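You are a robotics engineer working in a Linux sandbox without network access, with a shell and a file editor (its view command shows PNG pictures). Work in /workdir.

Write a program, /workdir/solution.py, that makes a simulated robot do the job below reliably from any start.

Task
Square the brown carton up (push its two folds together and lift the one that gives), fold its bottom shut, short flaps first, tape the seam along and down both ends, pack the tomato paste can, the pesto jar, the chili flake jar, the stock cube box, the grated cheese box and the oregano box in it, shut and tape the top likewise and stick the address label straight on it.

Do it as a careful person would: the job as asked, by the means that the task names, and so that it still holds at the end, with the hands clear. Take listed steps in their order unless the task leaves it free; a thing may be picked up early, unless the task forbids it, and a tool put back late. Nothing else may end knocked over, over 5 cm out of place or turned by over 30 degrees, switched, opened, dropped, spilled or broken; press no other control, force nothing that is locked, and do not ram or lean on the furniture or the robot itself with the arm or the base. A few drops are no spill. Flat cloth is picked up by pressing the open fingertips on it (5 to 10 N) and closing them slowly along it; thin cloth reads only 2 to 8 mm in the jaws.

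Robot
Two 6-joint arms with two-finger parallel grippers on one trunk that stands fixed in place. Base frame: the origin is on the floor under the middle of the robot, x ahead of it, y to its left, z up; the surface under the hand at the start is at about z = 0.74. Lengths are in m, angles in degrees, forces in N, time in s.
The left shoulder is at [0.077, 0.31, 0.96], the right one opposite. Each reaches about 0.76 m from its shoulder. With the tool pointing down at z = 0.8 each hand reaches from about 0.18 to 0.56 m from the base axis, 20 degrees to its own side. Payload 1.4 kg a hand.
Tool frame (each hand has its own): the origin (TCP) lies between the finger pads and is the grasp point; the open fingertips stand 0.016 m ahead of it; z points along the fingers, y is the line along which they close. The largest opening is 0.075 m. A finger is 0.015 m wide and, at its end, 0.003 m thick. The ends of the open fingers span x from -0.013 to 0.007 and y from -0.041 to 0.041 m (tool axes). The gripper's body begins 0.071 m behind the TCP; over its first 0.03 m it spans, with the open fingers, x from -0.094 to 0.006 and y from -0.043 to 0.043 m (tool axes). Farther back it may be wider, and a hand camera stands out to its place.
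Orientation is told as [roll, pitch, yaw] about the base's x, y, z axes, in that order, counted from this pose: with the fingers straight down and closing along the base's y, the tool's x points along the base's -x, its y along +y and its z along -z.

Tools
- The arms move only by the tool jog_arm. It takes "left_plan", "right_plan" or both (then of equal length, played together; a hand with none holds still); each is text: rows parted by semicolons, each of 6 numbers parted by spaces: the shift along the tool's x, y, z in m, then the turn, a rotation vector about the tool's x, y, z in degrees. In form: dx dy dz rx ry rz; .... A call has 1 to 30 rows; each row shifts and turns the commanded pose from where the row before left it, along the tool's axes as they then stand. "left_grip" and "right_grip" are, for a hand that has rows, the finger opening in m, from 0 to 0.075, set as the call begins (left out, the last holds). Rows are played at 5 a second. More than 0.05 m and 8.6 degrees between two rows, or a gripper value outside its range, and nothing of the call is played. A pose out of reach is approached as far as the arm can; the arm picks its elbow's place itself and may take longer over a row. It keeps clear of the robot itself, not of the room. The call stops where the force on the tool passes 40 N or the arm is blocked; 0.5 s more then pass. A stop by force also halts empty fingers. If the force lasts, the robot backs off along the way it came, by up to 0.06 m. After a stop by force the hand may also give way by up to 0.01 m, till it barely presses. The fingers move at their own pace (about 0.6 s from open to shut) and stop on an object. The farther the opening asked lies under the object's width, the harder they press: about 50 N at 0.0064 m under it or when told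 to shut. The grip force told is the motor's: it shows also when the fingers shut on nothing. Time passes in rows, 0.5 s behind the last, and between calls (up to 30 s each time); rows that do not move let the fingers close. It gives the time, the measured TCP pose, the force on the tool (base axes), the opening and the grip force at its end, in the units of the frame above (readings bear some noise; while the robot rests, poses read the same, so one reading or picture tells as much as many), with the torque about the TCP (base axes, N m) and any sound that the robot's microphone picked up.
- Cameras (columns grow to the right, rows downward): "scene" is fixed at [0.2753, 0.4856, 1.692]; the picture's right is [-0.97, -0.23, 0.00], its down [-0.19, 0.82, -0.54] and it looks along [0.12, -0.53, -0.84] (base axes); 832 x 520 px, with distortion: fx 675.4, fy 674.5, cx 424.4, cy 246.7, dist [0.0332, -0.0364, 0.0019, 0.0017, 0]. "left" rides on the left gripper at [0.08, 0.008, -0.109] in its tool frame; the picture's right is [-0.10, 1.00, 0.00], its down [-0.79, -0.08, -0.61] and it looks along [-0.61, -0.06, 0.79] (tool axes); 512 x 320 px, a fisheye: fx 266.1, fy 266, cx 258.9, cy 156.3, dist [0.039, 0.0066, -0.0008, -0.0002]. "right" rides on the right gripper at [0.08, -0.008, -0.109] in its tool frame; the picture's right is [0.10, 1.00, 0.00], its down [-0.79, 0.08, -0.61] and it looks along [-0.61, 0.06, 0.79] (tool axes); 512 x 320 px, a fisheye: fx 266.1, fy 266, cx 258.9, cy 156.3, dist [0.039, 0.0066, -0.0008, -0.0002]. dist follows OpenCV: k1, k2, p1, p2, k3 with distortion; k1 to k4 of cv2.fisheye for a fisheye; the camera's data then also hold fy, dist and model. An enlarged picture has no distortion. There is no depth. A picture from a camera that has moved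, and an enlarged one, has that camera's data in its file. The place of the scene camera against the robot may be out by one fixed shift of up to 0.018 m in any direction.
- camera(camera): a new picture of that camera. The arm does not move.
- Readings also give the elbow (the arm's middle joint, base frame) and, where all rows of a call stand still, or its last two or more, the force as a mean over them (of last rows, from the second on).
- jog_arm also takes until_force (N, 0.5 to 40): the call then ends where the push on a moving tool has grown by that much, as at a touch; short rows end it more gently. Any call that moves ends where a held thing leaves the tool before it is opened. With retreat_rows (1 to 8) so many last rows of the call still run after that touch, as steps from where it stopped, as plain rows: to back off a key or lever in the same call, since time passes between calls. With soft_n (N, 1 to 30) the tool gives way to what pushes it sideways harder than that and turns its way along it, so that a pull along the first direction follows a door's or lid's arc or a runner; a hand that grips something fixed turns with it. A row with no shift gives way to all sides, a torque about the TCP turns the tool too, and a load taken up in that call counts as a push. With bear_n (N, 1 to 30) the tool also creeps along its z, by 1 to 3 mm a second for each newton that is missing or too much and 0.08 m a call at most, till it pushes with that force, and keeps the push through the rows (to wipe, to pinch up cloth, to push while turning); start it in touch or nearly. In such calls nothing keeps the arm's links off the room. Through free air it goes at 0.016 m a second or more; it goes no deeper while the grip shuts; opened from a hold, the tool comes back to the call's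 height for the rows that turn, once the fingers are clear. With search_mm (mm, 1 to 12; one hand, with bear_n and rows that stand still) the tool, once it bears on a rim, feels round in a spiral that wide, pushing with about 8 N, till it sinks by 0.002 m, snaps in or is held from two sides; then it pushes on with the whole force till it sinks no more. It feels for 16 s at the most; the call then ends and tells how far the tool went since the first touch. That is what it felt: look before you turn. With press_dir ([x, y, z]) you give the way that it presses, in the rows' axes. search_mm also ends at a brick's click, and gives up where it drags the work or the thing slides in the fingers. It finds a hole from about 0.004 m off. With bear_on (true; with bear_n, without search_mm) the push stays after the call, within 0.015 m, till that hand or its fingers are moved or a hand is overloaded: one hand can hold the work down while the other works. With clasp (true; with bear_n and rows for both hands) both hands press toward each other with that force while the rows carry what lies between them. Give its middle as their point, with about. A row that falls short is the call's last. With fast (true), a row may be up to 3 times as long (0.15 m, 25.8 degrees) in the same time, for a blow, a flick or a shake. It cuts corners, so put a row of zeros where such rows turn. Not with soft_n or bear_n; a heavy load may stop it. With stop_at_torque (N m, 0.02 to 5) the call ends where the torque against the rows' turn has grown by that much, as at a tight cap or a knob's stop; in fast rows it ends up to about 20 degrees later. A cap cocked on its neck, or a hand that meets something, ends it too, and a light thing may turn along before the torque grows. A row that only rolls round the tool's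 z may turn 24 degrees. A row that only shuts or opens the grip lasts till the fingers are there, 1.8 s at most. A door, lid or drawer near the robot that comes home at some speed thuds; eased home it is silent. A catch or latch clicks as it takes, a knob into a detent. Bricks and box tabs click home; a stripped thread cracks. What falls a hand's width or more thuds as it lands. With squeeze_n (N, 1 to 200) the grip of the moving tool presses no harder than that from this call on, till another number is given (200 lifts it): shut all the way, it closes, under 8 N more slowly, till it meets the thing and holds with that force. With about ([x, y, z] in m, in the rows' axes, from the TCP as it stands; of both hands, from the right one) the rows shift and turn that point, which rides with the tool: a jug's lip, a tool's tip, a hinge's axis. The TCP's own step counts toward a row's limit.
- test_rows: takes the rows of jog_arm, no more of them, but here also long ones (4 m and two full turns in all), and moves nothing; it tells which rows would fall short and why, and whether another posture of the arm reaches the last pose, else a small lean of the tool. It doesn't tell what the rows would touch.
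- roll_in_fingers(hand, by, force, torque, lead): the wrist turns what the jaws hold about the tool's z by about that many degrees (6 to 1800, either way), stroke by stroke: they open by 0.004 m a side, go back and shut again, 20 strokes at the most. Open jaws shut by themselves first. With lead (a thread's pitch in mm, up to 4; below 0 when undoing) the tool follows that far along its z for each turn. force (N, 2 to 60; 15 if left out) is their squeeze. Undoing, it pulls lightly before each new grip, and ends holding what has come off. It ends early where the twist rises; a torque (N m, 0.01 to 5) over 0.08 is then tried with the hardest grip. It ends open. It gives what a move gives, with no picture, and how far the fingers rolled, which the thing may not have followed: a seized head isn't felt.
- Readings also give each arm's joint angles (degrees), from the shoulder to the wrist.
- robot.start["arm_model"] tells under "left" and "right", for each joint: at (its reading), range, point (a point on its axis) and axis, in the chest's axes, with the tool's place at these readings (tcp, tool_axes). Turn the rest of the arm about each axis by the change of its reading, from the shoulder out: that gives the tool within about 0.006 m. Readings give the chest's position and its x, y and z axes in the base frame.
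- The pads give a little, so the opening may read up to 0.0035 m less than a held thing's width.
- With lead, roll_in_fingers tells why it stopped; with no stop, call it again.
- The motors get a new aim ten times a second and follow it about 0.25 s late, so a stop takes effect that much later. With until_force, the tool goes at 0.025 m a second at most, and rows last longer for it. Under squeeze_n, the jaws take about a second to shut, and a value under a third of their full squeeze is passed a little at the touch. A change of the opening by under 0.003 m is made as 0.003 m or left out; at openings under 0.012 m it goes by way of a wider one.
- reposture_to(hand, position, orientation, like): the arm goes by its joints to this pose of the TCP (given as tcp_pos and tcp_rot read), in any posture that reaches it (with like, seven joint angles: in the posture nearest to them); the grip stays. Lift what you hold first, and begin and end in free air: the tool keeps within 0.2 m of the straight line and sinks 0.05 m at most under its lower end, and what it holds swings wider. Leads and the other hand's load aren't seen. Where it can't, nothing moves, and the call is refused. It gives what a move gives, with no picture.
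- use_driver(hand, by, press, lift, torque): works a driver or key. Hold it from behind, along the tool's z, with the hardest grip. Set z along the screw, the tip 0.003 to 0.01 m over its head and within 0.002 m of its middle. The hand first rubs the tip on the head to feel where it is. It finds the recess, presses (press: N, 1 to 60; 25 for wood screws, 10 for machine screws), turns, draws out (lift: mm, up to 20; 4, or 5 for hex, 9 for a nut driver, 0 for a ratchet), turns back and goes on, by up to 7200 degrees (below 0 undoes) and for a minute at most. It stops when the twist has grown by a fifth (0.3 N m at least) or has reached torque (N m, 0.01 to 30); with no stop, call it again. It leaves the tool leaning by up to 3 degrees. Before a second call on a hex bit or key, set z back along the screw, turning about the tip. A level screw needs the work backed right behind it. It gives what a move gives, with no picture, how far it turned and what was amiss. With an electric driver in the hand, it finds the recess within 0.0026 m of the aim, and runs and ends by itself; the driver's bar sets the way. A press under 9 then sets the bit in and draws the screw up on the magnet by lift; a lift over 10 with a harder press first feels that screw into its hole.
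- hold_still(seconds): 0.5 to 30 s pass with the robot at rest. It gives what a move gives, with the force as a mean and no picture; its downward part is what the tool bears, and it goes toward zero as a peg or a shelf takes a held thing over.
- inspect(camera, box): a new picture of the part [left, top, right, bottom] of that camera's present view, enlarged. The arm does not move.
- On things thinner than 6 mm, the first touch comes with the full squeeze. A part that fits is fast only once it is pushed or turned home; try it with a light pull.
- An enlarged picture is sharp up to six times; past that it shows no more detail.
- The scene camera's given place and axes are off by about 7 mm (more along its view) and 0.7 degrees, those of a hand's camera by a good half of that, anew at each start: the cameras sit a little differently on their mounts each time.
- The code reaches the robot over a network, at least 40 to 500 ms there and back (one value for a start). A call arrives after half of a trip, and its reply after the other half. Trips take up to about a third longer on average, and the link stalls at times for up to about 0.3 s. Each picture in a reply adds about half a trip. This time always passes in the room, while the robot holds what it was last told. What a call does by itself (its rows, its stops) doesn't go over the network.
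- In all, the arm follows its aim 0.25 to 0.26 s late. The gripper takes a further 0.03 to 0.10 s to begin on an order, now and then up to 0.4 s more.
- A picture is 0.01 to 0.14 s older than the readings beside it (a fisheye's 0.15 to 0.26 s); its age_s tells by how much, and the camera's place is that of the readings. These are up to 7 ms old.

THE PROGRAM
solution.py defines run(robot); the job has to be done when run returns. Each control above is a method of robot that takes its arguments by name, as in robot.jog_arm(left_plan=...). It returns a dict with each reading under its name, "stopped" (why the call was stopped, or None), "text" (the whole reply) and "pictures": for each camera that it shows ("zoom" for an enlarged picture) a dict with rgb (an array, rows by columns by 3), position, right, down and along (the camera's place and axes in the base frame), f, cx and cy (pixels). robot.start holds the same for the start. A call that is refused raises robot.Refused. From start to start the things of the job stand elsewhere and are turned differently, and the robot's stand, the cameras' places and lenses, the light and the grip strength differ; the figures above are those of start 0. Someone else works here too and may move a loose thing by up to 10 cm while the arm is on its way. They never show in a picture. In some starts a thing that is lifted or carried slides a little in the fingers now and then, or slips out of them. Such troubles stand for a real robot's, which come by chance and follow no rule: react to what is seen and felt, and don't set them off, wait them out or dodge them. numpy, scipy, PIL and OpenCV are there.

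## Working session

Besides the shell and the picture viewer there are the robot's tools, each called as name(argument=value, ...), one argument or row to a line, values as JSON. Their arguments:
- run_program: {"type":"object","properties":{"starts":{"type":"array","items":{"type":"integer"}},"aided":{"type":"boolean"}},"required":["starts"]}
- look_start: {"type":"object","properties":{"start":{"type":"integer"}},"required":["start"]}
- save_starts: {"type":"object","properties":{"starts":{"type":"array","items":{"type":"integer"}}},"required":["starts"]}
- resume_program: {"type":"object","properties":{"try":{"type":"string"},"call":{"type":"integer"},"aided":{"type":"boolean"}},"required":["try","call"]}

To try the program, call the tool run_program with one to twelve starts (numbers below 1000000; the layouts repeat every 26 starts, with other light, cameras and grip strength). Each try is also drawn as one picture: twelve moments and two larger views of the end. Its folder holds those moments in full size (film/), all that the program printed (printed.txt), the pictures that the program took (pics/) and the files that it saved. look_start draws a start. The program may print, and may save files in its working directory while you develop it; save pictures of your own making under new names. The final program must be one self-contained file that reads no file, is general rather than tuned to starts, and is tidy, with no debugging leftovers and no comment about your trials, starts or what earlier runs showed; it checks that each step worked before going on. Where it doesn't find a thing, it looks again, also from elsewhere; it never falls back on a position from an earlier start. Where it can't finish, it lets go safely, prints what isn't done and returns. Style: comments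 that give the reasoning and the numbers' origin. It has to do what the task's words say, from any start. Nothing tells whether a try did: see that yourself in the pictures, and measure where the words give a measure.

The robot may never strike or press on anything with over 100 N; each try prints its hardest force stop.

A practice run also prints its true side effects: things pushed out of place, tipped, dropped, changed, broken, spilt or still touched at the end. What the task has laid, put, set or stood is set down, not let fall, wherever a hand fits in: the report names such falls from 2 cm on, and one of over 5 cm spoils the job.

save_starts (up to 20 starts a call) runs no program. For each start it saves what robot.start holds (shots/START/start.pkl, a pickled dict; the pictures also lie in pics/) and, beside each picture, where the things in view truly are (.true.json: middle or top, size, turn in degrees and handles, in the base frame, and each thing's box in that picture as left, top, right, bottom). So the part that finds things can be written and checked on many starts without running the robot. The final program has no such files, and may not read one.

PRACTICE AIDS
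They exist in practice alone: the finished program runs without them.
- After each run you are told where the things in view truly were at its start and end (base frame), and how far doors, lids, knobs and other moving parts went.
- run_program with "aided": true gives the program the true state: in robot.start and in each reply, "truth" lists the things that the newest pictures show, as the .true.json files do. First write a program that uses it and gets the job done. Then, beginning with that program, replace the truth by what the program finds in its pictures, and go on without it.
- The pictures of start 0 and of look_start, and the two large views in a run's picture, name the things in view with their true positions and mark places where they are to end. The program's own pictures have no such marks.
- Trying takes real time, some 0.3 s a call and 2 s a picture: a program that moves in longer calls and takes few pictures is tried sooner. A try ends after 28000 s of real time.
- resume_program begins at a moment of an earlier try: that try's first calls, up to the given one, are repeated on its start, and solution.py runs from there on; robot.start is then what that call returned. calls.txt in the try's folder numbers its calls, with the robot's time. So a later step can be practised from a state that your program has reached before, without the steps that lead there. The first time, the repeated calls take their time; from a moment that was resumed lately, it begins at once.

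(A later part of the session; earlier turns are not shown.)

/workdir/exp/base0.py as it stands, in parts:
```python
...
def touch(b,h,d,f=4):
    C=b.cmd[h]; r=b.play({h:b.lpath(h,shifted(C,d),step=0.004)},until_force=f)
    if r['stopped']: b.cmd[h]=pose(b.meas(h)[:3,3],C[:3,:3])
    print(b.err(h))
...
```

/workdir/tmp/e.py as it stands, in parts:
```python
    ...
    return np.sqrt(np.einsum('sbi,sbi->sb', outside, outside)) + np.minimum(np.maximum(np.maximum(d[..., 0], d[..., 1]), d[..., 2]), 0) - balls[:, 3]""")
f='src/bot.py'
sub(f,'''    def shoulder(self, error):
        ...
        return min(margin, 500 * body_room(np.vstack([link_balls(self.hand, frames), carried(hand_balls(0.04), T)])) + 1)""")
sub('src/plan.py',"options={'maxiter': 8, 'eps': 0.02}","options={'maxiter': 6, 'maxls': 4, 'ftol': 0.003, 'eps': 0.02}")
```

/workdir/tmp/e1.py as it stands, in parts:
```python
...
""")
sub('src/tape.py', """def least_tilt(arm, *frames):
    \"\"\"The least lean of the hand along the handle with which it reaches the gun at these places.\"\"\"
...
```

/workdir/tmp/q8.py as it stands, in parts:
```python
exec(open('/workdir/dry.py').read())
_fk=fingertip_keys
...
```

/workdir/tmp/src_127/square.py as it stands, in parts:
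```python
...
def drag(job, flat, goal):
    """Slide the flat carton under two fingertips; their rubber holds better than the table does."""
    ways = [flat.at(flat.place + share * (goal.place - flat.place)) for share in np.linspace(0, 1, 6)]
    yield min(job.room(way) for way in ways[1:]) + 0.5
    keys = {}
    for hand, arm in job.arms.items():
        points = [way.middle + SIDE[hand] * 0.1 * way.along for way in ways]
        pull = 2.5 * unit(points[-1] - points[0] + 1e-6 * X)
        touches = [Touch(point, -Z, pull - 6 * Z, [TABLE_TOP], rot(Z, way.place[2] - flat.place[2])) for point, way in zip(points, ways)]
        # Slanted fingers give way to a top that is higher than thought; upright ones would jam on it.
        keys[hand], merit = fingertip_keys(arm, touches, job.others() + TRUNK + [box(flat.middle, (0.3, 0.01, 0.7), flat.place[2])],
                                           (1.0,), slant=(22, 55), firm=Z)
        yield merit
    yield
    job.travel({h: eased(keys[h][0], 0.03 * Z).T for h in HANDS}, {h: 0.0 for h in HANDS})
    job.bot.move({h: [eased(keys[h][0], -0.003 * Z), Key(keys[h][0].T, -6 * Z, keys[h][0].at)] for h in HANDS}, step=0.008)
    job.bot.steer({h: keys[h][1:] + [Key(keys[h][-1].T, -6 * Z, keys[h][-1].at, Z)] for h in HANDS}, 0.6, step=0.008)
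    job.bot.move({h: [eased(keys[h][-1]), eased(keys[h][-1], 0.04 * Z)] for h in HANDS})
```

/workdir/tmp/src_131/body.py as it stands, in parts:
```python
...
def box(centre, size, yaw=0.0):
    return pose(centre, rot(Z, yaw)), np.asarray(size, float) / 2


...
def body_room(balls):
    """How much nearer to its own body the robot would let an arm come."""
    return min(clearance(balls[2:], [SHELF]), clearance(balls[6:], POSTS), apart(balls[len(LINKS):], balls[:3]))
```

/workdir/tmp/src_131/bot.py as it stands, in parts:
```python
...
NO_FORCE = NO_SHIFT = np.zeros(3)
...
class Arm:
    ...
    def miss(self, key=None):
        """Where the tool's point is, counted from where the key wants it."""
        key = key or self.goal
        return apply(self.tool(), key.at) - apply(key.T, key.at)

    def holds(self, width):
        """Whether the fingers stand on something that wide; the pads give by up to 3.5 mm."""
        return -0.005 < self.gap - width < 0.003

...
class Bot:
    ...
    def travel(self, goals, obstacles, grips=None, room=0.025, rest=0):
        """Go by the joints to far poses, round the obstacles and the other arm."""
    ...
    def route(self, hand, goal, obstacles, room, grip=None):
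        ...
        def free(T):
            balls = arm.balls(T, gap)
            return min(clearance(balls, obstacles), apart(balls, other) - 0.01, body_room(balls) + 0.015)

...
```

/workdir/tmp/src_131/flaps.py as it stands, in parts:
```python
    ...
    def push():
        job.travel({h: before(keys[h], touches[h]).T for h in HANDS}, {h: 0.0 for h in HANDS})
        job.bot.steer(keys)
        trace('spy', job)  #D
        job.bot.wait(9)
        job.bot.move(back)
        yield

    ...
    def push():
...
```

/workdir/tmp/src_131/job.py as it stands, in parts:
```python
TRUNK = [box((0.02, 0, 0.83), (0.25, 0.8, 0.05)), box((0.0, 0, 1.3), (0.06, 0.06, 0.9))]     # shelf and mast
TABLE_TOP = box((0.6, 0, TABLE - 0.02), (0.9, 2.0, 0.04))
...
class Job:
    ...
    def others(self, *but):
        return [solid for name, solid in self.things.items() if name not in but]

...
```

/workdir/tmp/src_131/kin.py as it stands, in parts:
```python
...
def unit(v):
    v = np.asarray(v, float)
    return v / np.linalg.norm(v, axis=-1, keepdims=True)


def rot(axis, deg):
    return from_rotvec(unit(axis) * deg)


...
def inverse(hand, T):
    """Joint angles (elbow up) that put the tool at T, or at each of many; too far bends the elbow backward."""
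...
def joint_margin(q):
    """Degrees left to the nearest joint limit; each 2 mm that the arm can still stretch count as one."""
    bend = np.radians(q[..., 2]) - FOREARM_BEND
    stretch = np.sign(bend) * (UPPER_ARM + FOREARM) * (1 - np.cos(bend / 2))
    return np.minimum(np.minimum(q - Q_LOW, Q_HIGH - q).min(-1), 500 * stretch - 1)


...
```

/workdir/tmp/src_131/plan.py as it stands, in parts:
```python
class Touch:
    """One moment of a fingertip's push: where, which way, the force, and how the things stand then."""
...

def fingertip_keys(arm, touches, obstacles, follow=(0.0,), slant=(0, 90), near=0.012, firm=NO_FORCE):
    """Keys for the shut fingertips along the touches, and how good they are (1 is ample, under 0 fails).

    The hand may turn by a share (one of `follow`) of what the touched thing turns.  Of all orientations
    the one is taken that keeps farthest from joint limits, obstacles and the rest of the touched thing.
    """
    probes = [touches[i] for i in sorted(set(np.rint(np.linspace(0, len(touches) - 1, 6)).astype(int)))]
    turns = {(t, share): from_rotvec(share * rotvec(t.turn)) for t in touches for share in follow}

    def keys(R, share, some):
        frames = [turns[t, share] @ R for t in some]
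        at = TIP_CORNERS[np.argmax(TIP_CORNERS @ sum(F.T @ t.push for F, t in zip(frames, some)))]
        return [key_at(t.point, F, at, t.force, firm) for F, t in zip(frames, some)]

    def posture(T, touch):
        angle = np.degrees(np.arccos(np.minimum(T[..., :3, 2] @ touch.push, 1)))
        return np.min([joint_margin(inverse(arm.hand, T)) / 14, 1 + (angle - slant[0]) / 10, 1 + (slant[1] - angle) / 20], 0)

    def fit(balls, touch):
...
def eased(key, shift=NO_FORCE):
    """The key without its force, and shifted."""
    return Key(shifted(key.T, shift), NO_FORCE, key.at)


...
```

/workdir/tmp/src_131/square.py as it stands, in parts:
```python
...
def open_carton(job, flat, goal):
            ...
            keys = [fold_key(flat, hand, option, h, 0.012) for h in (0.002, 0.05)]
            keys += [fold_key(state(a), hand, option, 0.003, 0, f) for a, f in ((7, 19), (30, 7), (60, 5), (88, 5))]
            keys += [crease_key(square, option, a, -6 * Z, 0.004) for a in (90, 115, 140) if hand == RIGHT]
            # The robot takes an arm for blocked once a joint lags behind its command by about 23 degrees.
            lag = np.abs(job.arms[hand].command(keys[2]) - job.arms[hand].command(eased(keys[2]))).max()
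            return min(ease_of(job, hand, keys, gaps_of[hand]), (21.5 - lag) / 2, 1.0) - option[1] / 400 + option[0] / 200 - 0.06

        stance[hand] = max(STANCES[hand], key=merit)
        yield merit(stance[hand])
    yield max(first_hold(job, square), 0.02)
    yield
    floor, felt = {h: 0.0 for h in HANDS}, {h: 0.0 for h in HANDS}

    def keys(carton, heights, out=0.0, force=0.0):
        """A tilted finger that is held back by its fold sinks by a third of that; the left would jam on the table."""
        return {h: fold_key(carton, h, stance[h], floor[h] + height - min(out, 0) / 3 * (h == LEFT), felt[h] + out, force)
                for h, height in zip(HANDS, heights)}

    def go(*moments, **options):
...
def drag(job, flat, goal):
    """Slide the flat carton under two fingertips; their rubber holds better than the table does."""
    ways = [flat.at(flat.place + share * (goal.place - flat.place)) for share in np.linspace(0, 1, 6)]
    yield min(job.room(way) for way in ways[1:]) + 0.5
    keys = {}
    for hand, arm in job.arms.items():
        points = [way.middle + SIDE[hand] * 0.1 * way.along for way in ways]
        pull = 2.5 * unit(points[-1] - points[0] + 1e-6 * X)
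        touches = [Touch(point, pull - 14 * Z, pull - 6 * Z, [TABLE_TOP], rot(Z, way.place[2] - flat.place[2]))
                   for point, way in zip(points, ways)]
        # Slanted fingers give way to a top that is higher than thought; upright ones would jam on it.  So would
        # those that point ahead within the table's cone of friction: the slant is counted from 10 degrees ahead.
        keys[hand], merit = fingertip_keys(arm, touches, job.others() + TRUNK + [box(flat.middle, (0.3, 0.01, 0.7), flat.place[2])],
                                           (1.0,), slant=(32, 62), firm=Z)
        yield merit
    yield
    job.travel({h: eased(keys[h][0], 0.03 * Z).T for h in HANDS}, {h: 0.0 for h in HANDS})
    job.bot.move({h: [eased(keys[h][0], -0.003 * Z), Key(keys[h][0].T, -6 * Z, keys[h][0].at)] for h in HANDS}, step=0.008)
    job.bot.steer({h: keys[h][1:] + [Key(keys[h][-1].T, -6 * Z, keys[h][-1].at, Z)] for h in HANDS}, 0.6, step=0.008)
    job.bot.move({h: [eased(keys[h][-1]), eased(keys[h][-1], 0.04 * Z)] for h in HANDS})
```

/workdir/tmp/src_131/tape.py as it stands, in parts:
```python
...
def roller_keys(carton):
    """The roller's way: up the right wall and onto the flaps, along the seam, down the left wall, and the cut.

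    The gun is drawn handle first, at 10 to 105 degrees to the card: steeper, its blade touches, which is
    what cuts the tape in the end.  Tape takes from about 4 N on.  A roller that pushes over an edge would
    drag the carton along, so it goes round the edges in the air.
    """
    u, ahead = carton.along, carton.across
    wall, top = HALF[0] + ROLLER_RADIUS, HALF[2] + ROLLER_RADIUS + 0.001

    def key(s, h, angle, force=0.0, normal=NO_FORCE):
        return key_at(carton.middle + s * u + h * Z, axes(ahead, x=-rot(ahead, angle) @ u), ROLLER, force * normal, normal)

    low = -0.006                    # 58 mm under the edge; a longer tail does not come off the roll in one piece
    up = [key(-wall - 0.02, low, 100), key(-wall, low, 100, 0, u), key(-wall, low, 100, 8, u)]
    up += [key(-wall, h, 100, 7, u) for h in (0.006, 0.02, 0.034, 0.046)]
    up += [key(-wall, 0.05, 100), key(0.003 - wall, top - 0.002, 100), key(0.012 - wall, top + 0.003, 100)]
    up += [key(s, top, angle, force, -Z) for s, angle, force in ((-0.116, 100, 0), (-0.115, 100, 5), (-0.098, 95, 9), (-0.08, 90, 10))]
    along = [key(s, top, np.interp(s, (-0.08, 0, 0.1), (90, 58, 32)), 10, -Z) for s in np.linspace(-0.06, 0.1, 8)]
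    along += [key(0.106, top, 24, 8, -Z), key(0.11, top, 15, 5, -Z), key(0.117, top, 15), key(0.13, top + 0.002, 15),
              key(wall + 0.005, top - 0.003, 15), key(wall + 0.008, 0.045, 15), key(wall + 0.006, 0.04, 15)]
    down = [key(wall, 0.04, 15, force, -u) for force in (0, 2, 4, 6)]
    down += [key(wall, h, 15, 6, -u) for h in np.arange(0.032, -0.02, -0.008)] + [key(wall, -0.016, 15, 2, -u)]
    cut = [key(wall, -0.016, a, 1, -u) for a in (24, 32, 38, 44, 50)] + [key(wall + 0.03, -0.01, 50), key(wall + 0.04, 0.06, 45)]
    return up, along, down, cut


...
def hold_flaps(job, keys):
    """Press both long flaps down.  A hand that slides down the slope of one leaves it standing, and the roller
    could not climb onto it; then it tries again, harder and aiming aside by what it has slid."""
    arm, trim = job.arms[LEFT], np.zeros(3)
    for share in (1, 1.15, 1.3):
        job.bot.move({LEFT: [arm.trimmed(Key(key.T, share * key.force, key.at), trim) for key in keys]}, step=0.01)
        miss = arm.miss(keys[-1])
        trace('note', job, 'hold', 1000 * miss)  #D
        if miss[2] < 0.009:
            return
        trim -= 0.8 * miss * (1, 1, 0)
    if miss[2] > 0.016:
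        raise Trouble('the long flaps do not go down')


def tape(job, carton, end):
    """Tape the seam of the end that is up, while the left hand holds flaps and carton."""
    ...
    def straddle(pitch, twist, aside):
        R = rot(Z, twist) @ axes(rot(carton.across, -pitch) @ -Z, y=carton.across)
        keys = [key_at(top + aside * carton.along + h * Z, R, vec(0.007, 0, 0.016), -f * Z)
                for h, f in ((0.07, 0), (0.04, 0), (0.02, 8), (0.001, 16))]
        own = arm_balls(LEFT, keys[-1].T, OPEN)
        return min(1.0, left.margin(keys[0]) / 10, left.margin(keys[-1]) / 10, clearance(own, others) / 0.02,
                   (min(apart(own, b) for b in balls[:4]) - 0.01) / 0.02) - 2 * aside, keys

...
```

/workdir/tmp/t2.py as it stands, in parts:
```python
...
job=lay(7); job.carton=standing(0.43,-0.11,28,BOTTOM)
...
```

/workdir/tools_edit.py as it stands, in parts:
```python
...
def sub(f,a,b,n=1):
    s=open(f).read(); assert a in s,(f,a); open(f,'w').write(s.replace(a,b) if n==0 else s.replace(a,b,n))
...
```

```bash
cd /workdir && grep -n "slant" src/*.py | cut -c1-170 && python3 - <<'EOF'
import sys; sys.path.insert(0,'/workdir')
from tools_edit import *
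s=open('src/square.py').read()
a=s.index("        touches = [Touch(point, pull - 14"); b=s.index("        yield merit\n    yield\n    job.travel({h: eased(keys[h][0], 0.03")
s=s[:a]+'''        touches = [Touch(point, -Z, pull - 6 * Z, [TABLE_TOP], rot(Z, way.place[2] - flat.place[2])) for point, way in zip(points, ways)]

        def suits(fingers):
            """Slanted fingers give way to a top that is higher than thought, but past 40 degrees their rubber no longer
            holds.  They must not point the way that they go, or they would wedge on the card."""
            slant, ahead = np.degrees(np.arccos(-fingers @ Z)), np.degrees(np.arcsin(fingers @ unit(pull)))
            return np.min([1 + (slant - 31) / 12, 1 + (36 - slant) / 8, 1 + (4 - ahead) / 40], 0)

        keys[hand], merit = fingertip_keys(arm, touches, job.others() + TRUNK + [box(flat.middle, (0.3, 0.01, 0.7), flat.place[2])],
                                           (1.0,), suits, firm=Z)
'''+s[b:]
s=s.replace("pull = 2.5 * unit(","pull = 3.0 * unit(")
open('src/square.py','w').write(s)
sub('src/plan.py',"follow=(0.0,), slant=(0, 90), near","follow=(0.0,), suits=None, near")
sub('src/plan.py',"""        angle = np.degrees(np.arccos(np.minimum(T[..., :3, 2] @ touch.push, 1)))
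        return np.min([joint_margin(inverse(arm.hand, T)) / 14, 1 + (angle - slant[0]) / 10, 1 + (slant[1] - angle) / 20], 0)
""","""        fingers = np.clip(T[..., :3, 2], -1, 1)
        angle = np.degrees(np.arccos(np.minimum(fingers @ touch.push, 1)))
        return np.minimum(joint_margin(inverse(arm.hand, T)) / 14, suits(fingers) if suits else 1 + np.minimum(angle / 10, (90 - angle) / 20))
""")
sub('src/plan.py',"""    the one is taken that keeps farthest from joint limits, obstacles and the rest of the touched thing.
""","""    the one is taken that keeps farthest from joint limits, obstacles and the rest of the touched thing;
    `suits` may rate the way that the fingers point, which otherwise only has to be within 90 degrees of the push.
""")
sub('src/bot.py',"body_room(balls) + 0.015)","body_room(balls) + 0.005)")
sub('src/tape.py',"key(0.003 - wall, top - 0.002, 100), key(0.012 - wall, top + 0.003, 100)]","key(0.003 - wall, top + 0.001, 100), key(0.012 - wall, top + 0.006, 100)]")
sub('src/tape.py',"for s, angle, force in ((-0.116, 100, 0), (-0.115, 100, 5),","for s, angle, force in ((-0.114, 100, 0), (-0.113, 100, 5),")
sub('src/tape.py',"(0.02, 8), (0.001, 16))]","(0.02, 8), (-0.002, 16))]")
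sub('src/tape.py',"if miss[2] < 0.009:","if miss[2] < 0.011:")
sub('src/tape.py',"if miss[2] > 0.016:","if miss[2] > 0.019:")
EOF
sed -i "s/LAST\[arm.hand\]=.*/LAST[arm.hand]='%s%.0f\/%.0f'%(arm.hand[0],math.degrees(math.acos(-z[2])),math.degrees(math.asin(z@d)))/" tmp/q8.py; ./mk.sh exp/dev2.py exp/t2.py; export PYTHONPATH=$PYTHONPATH:/workdir; ./par2.sh tmp/q8.py | grep "S\|TROU\|GAVE\|Err" | tr '\n' ';'
```

```text
src/flaps.py:22:    return fingertip_keys(job.arms[hand], touches, job.around() + list(obstacles), (0, 0.3, 0.6), slant=(-20, 90), near=0.025)
src/label.py:7:# The label is stiff, and shutting jaws tilt its end to their own slant: so they shut by steps as they rise with it.
src/plan.py:20:def fingertip_keys(arm, touches, obstacles, follow=(0.0,), slant=(0, 90), near=0.012, firm=NO_FORCE):
src/plan.py:36:        return np.min([joint_margin(inverse(arm.hand, T)) / 14, 1 + (angle - slant[0]) / 10, 1 + (slant[1] - angle) / 20], 0)
src/plan.py:103:def way_up(arm, T, gap, load, solids, rise, slant=0.0):
src/plan.py:106:    With a slant of 1 the way leads back along the fingers.
src/plan.py:108:    way, drift = [T], -0.02 * slant * T[:2, 2] / max(-T[2, 2], 0.7)
src/square.py:172:        # those that point ahead within the table's cone of friction: the slant is counted from 10 degrees ahead.
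src/square.py:174:                                           (1.0,), slant=(32, 62), firm=Z)
src/turn.py:17:        # Fingers that point straight at a wall skid off it; slanted by 42 degrees or more they hold.
src/turn.py:18:        keys[hand], merit = fingertip_keys(job.arms[hand], touches, job.around(), (0.0, 0.3, 0.6), slant=(42, 90))
src/turn.py:46:def flap_grip(panels, hand, end, slant, aside):
src/turn.py:47:    """A key that pinches a short flap `aside` from the middle of its edge, the fingers slanted within its plane."""
src/turn.py:50:    return key_at(apply(F, (SIDE[hand] * aside, 0, FLAP / 2 - 0.019)), rot(normal, -slant) @ axes(-F[:3, 2], y=normal), TIP)
0 S0.6 l33/-3 r32/1 o0.6 2s;3 S0.7 l34/-34 r30/5 o0.7 3s;4 S0.7 l28/14 r34/-7 o0.7 4s;5 o0.1 S0.7 l34/3 r34/-13 o0.7 2s;6 S0.6 l33/-2 r34/-6 o0.6 2s;7 o0.4 S0.7 l36/4 r34/-8 o0.7 4s;9 S0.7 l33/-8 r34/-19 o0.7 1s;11 o0.0 S0.7 l34/-12 r30/5 o0.7 2s;13 S0.4 l34/-15 r39/13 o0.4 4s;14 o0.0 S0.7 l35/-0 r34/-7 o0.7 3s;16 o0.1 S0.6 l34/-33 r30/7 o0.6 2s;19 S0.7 l34/-18 r34/-21 o0.7 2s;20 o0.0 S0.8 l35/5 r34/-25 o0.8 3s;21 o0.0 S0.7 l33/4 r34/-27 o0.7 4s;24 o0.0 S0.4 l30/5 r34/-30 o0.4 9s;
```

```bash
cd /workdir && grep -n "slant\|suits" src/*.py && sed -n '/^def fingertip_keys/,/^def [a-z_]*(/p' src/plan.py && diff <(sed -n '/^def fingertip_keys/,/^def [a-z_]*(/p' tmp/src_131/plan.py) <(sed -n '/^def fingertip_keys/,/^def [a-z_]*(/p' src/plan.py)
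```

```text
src/flaps.py:22:    return fingertip_keys(job.arms[hand], touches, job.around() + list(obstacles), (0, 0.3, 0.6), slant=(-20, 90), near=0.025)
src/label.py:7:# The label is stiff, and shutting jaws tilt its end to their own slant: so they shut by steps as they rise with it.
src/plan.py:20:def fingertip_keys(arm, touches, obstacles, follow=(0.0,), suits=None, near=0.012, firm=NO_FORCE):
src/plan.py:25:    `suits` may rate the way that the fingers point, which otherwise only has to be within 90 degrees of the push.
src/plan.py:38:        return np.minimum(joint_margin(inverse(arm.hand, T)) / 14, suits(fingers) if suits else 1 + np.minimum(angle / 10, (90 - angle) / 20))
src/plan.py:105:def way_up(arm, T, gap, load, solids, rise, slant=0.0):
src/plan.py:108:    With a slant of 1 the way leads back along the fingers.
src/plan.py:110:    way, drift = [T], -0.02 * slant * T[:2, 2] / max(-T[2, 2], 0.7)
src/square.py:171:        def suits(fingers):
src/square.py:174:            slant, ahead = np.degrees(np.arccos(-fingers @ Z)), np.degrees(np.arcsin(fingers @ unit(pull)))
src/square.py:175:            return np.min([1 + (slant - 31) / 12, 1 + (36 - slant) / 8, 1 + (4 - ahead) / 40], 0)
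src/square.py:178:                                           (1.0,), suits, firm=Z)
src/turn.py:17:        # Fingers that point straight at a wall skid off it; slanted by 42 degrees or more they hold.
src/turn.py:18:        keys[hand], merit = fingertip_keys(job.arms[hand], touches, job.around(), (0.0, 0.3, 0.6), slant=(42, 90))
src/turn.py:46:def flap_grip(panels, hand, end, slant, aside):
src/turn.py:47:    """A key that pinches a short flap `aside` from the middle of its edge, the fingers slanted within its plane."""
src/turn.py:50:    return key_at(apply(F, (SIDE[hand] * aside, 0, FLAP / 2 - 0.019)), rot(normal, -slant) @ axes(-F[:3, 2], y=normal), TIP)
def fingertip_keys(arm, touches, obstacles, follow=(0.0,), suits=None, near=0.012, firm=NO_FORCE):
    """Keys for the shut fingertips along the touches, and how good they are (1 is ample, under 0 fails).

    The hand may turn by a share (one of `follow`) of what the touched thing turns.  Of all orientations
    the one is taken that keeps farthest from joint limits, obstacles and the rest of the touched thing;
    `suits` may rate the way that the fingers point, which otherwise only has to be within 90 degrees of the push.
    """
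    probes = [touches[i] for i in sorted(set(np.rint(np.linspace(0, len(touches) - 1, 6)).astype(int)))]
    turns = {(t, share): from_rotvec(share * rotvec(t.turn)) for t in touches for share in follow}

    def keys(R, share, some):
        frames = [turns[t, share] @ R for t in some]
        at = TIP_CORNERS[np.argmax(TIP_CORNERS @ sum(F.T @ t.push for F, t in zip(frames, some)))]
        return [key_at(t.point, F, at, t.force, firm) for F, t in zip(frames, some)]

    def posture(T, touch):
        fingers = np.clip(T[..., :3, 2], -1, 1)
        angle = np.degrees(np.arccos(np.minimum(fingers @ touch.push, 1)))
        return np.minimum(joint_margin(inverse(arm.hand, T)) / 14, suits(fingers) if suits else 1 + np.minimum(angle / 10, (90 - angle) / 20))

    def fit(balls, touch):
        """The hand has to fit in a cone that stands on the contact, with a fifth of the distance to spare."""
        away = np.linalg.norm(balls[:, :3] - touch.point, axis=1)
        spare = np.where(away > near, distances(balls, touch.boxes) / np.minimum(away + 1e-9, 0.1) / 0.2, 2)
        return np.minimum(spare, (distances(balls, obstacles) - 0.004) / 0.02)

    def merit(R, share, floor):
        worst = 2.0
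        for key, touch in zip(keys(R, share, probes), probes):
            balls = arm.balls(key.T, 0.0)
            worst = min(worst, posture(key.T, touch), fit(balls[len(LINKS):], touch).min(),
                        clearance(balls[:len(LINKS)], touch.boxes + obstacles) / 0.03,
                        2.0 if touch.avoid is None else (apart(balls, touch.avoid) - 0.012) / 0.02)
            if worst <= floor:
                return worst
            worst = min(worst, arm.margin(key) / 10)
            if touch in (touches[0], touches[-1]):
                worst = min(worst, arm.margin(eased(key, -0.02 * touch.push)) / 5)      # on the way there and back
        return worst

    # All orientations are first sifted at once by the joints and by the hand's outermost points.
    pool = ORIENTATIONS[ORIENTATIONS[:, :, 2] @ probes[len(probes) // 2].push > 0.1]
    shares = np.arange(len(pool)) % len(follow)
    bound = np.full(len(pool), 2.0)
    for touch in probes:
        live = np.nonzero(bound > -0.5)[0]
        R = np.array([turns[touch, share] for share in follow])[shares[live]] @ pool[live]
        T = poses(touch.point - R @ TIP, R)
        bound[live] = np.minimum(bound[live], posture(T, touch))
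        T, live = T[bound[live] > -0.5], live[bound[live] > -0.5]
        places = (OUTERMOST[:, :3] @ T[:, :3, :3].transpose(0, 2, 1) + T[:, None, :3, 3]).reshape(-1, 3)
        balls = np.column_stack([places, np.tile(OUTERMOST[:, 3], len(live))])
        bound[live] = np.minimum(bound[live], fit(balls, touch).reshape(-1, len(OUTERMOST)).min(1))
    best = (-1.0, pool[0], follow[0])
    for i in np.argsort(-bound)[:400]:
        if bound[i] > best[0]:
            best = max(best, (merit(pool[i], follow[shares[i]], best[0]), pool[i], follow[shares[i]]), key=first)
    for spread in np.linspace(9, 1.5, 70 if best[0] > -0.6 else 0):
        R = from_rotvec(CHANCE.normal(size=3) * spread) @ best[1]
        best = max(best, (merit(R, best[2], best[0]), R, best[2]), key=first)
    return keys(*best[1:], touches), best[0]


def eased(key, shift=NO_FORCE):
1c1
< def fingertip_keys(arm, touches, obstacles, follow=(0.0,), slant=(0, 90), near=0.012, firm=NO_FORCE):
---
> def fingertip_keys(arm, touches, obstacles, follow=(0.0,), suits=None, near=0.012, firm=NO_FORCE):
5c5,6
<     the one is taken that keeps farthest from joint limits, obstacles and the rest of the touched thing.
---
>     the one is taken that keeps farthest from joint limits, obstacles and the rest of the touched thing;
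>     `suits` may rate the way that the fingers point, which otherwise only has to be within 90 degrees of the push.
16,17c17,19
<         angle = np.degrees(np.arccos(np.minimum(T[..., :3, 2] @ touch.push, 1)))
<         return np.min([joint_margin(inverse(arm.hand, T)) / 14, 1 + (angle - slant[0]) / 10, 1 + (slant[1] - angle) / 20], 0)
---
>         fingers = np.clip(T[..., :3, 2], -1, 1)
>         angle = np.degrees(np.arccos(np.minimum(fingers @ touch.push, 1)))
>         return np.minimum(joint_margin(inverse(arm.hand, T)) / 14, suits(fingers) if suits else 1 + np.minimum(angle / 10, (90 - angle) / 20))
```

```bash
cd /workdir && for f in src/*.py; do diff -u tmp/src_131/$(basename $f) $f; done | head -200; cat mk.sh; wc -l src/*.py
```

```text
--- tmp/src_131/bot.py	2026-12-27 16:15:02.227394762 +0000
+++ src/bot.py	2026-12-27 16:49:14.049243704 +0000
@@ -270,7 +270,7 @@
 
         def free(T):
             balls = arm.balls(T, gap)
-            return min(clearance(balls, obstacles), apart(balls, other) - 0.01, body_room(balls) + 0.015)
+            return min(clearance(balls, obstacles), apart(balls, other) - 0.01, body_room(balls) + 0.005)
 
         ends = [(T[:3, 3], free(T)) for T in (start, goal)]
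 
--- tmp/src_131/plan.py	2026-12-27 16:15:02.227413802 +0000
+++ src/plan.py	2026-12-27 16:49:14.048905214 +0000
@@ -17,11 +17,12 @@
     return Key(pose(point - R @ at, R), force, at, firm)
 
 
-def fingertip_keys(arm, touches, obstacles, follow=(0.0,), slant=(0, 90), near=0.012, firm=NO_FORCE):
+def fingertip_keys(arm, touches, obstacles, follow=(0.0,), suits=None, near=0.012, firm=NO_FORCE):
     """Keys for the shut fingertips along the touches, and how good they are (1 is ample, under 0 fails).
 
     The hand may turn by a share (one of `follow`) of what the touched thing turns.  Of all orientations
-    the one is taken that keeps farthest from joint limits, obstacles and the rest of the touched thing.
+    the one is taken that keeps farthest from joint limits, obstacles and the rest of the touched thing;
+    `suits` may rate the way that the fingers point, which otherwise only has to be within 90 degrees of the push.
     """
     probes = [touches[i] for i in sorted(set(np.rint(np.linspace(0, len(touches) - 1, 6)).astype(int)))]
     turns = {(t, share): from_rotvec(share * rotvec(t.turn)) for t in touches for share in follow}
@@ -32,8 +33,9 @@
         return [key_at(t.point, F, at, t.force, firm) for F, t in zip(frames, some)]
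 
     def posture(T, touch):
-        angle = np.degrees(np.arccos(np.minimum(T[..., :3, 2] @ touch.push, 1)))
-        return np.min([joint_margin(inverse(arm.hand, T)) / 14, 1 + (angle - slant[0]) / 10, 1 + (slant[1] - angle) / 20], 0)
+        fingers = np.clip(T[..., :3, 2], -1, 1)
+        angle = np.degrees(np.arccos(np.minimum(fingers @ touch.push, 1)))
+        return np.minimum(joint_margin(inverse(arm.hand, T)) / 14, suits(fingers) if suits else 1 + np.minimum(angle / 10, (90 - angle) / 20))
 
     def fit(balls, touch):
         """The hand has to fit in a cone that stands on the contact, with a fifth of the distance to spare."""
--- tmp/src_131/square.py	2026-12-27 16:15:02.227487392 +0000
+++ src/square.py	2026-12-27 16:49:14.047540504 +0000
@@ -165,13 +165,17 @@
     keys = {}
     for hand, arm in job.arms.items():
         points = [way.middle + SIDE[hand] * 0.1 * way.along for way in ways]
-        pull = 2.5 * unit(points[-1] - points[0] + 1e-6 * X)
-        touches = [Touch(point, pull - 14 * Z, pull - 6 * Z, [TABLE_TOP], rot(Z, way.place[2] - flat.place[2]))
-                   for point, way in zip(points, ways)]
-        # Slanted fingers give way to a top that is higher than thought; upright ones would jam on it.  So would
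-        # those that point ahead within the table's cone of friction: the slant is counted from 10 degrees ahead.
+        pull = 3.0 * unit(points[-1] - points[0] + 1e-6 * X)
+        touches = [Touch(point, -Z, pull - 6 * Z, [TABLE_TOP], rot(Z, way.place[2] - flat.place[2])) for point, way in zip(points, ways)]
+
+        def suits(fingers):
+            """Slanted fingers give way to a top that is higher than thought, but past 40 degrees their rubber no longer
+            holds.  They must not point the way that they go, or they would wedge on the card."""
+            slant, ahead = np.degrees(np.arccos(-fingers @ Z)), np.degrees(np.arcsin(fingers @ unit(pull)))
+            return np.min([1 + (slant - 31) / 12, 1 + (36 - slant) / 8, 1 + (4 - ahead) / 40], 0)
+
         keys[hand], merit = fingertip_keys(arm, touches, job.others() + TRUNK + [box(flat.middle, (0.3, 0.01, 0.7), flat.place[2])],
-                                           (1.0,), slant=(32, 62), firm=Z)
+                                           (1.0,), suits, firm=Z)
         yield merit
     yield
     job.travel({h: eased(keys[h][0], 0.03 * Z).T for h in HANDS}, {h: 0.0 for h in HANDS})
--- tmp/src_131/tape.py	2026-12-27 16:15:02.227568732 +0000
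+++ src/tape.py	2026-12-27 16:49:14.058796653 +0000
@@ -119,8 +119,8 @@
     low = -0.006                    # 58 mm under the edge; a longer tail does not come off the roll in one piece
     up = [key(-wall - 0.02, low, 100), key(-wall, low, 100, 0, u), key(-wall, low, 100, 8, u)]
     up += [key(-wall, h, 100, 7, u) for h in (0.006, 0.02, 0.034, 0.046)]
-    up += [key(-wall, 0.05, 100), key(0.003 - wall, top - 0.002, 100), key(0.012 - wall, top + 0.003, 100)]
-    up += [key(s, top, angle, force, -Z) for s, angle, force in ((-0.116, 100, 0), (-0.115, 100, 5), (-0.098, 95, 9), (-0.08, 90, 10))]
+    up += [key(-wall, 0.05, 100), key(0.003 - wall, top + 0.001, 100), key(0.012 - wall, top + 0.006, 100)]
+    up += [key(s, top, angle, force, -Z) for s, angle, force in ((-0.114, 100, 0), (-0.113, 100, 5), (-0.098, 95, 9), (-0.08, 90, 10))]
     along = [key(s, top, np.interp(s, (-0.08, 0, 0.1), (90, 58, 32)), 10, -Z) for s in np.linspace(-0.06, 0.1, 8)]
     along += [key(0.106, top, 24, 8, -Z), key(0.11, top, 15, 5, -Z), key(0.117, top, 15), key(0.13, top + 0.002, 15),
               key(wall + 0.005, top - 0.003, 15), key(wall + 0.008, 0.045, 15), key(wall + 0.006, 0.04, 15)]
@@ -167,10 +167,10 @@
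         job.bot.move({LEFT: [arm.trimmed(Key(key.T, share * key.force, key.at), trim) for key in keys]}, step=0.01)
         miss = arm.miss(keys[-1])
         trace('note', job, 'hold', 1000 * miss)  #D
-        if miss[2] < 0.009:
+        if miss[2] < 0.011:
             return
         trim -= 0.8 * miss * (1, 1, 0)
-    if miss[2] > 0.016:
+    if miss[2] > 0.019:
         raise Trouble('the long flaps do not go down')
 
 
@@ -190,7 +190,7 @@
     def straddle(pitch, twist, aside):
         R = rot(Z, twist) @ axes(rot(carton.across, -pitch) @ -Z, y=carton.across)
         keys = [key_at(top + aside * carton.along + h * Z, R, vec(0.007, 0, 0.016), -f * Z)
-                for h, f in ((0.07, 0), (0.04, 0), (0.02, 8), (0.001, 16))]
+                for h, f in ((0.07, 0), (0.04, 0), (0.02, 8), (-0.002, 16))]
         own = arm_balls(LEFT, keys[-1].T, OPEN)
         return min(1.0, left.margin(keys[0]) / 10, left.margin(keys[-1]) / 10, clearance(own, others) / 0.02,
                    (min(apart(own, b) for b in balls[:4]) - 0.01) / 0.02) - 2 * aside, keys
#!/bin/bash
cd /workdir; cat src/{kin,cam,shape,fit,body,bot,see,find,plan,job,survey,square,turn,flaps,tape,goods,pack,label,main}.py "$@" > solution.py
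    99 src/body.py
   341 src/bot.py
    85 src/cam.py
    85 src/find.py
    96 src/fit.py
   117 src/flaps.py
   168 src/goods.py
   227 src/job.py
   191 src/kin.py
    97 src/label.py
    94 src/main.py
   237 src/pack.py
   117 src/plan.py
   229 src/see.py
   154 src/shape.py
   184 src/square.py
    82 src/survey.py
   276 src/tape.py
   206 src/turn.py
  3085 total
```

```bash
cd /workdir && python3 - <<'E'
from tools_edit import sub
sub('src/plan.py', "follow=(0.0,), suits=None, near=0.012, firm=NO_FORCE):", "follow=(0.0,), slant=(0, 90), near=0.012, firm=NO_FORCE, suits=None):")
sub('src/plan.py', """rest of the touched thing;
    `suits` may rate the way that the fingers point, which otherwise only has to be within 90 degrees of the push.""", """rest of the touched thing.
    The fingers stand at an angle within `slant` to the push, and `suits` may further rate the way that they point.""")
sub('src/plan.py', """        return np.minimum(joint_margin(inverse(arm.hand, T)) / 14, suits(fingers) if suits else 1 + np.minimum(angle / 10, (90 - angle) / 20))""",
"""        rates = [joint_margin(inverse(arm.hand, T)) / 14, 1 + (angle - slant[0]) / 10, 1 + (slant[1] - angle) / 20]
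        return np.min(rates + ([suits(fingers)] if suits else []), 0)""")
sub('src/square.py', "(1.0,), suits, firm=Z)", "(1.0,), firm=Z, suits=suits)")
E
./mk.sh exp/dev2.py exp/t2.py && export PYTHONPATH=$PYTHONPATH:/workdir && cat par2.sh && time ./par2.sh tmp/q4.py 3 9 2>&1 | tail -20
```

```text
#!/bin/bash
export OMP_NUM_THREADS=1; cd /workdir; f=$1; shift
python3 $f 0 "$@" > tmp/a.txt 2>&1 & python3 $f 1 "$@" > tmp/b.txt 2>&1; wait; cat tmp/a.txt tmp/b.txt | sort -n -s -k1,1
3 S0.7 op0.7 ti0.7 fo0.5 S0.8 fo0.8 ta0.5 S0.8 ta0.8 ti1.5 ti0.7 fo1.3 S0.9 cl0.9 S0.4 ta0.4 st0.9 51s
9 S0.7 op0.7 ti0.7 fo0.4 S0.8 fo0.8 ta1.0 ti1.5 ti0.5 fo1.4 S0.8 cl0.8 S0.7 ta0.7 st0.9 47s
real	0m52.122s
user	1m38.254s
sys	0m0.594s
```

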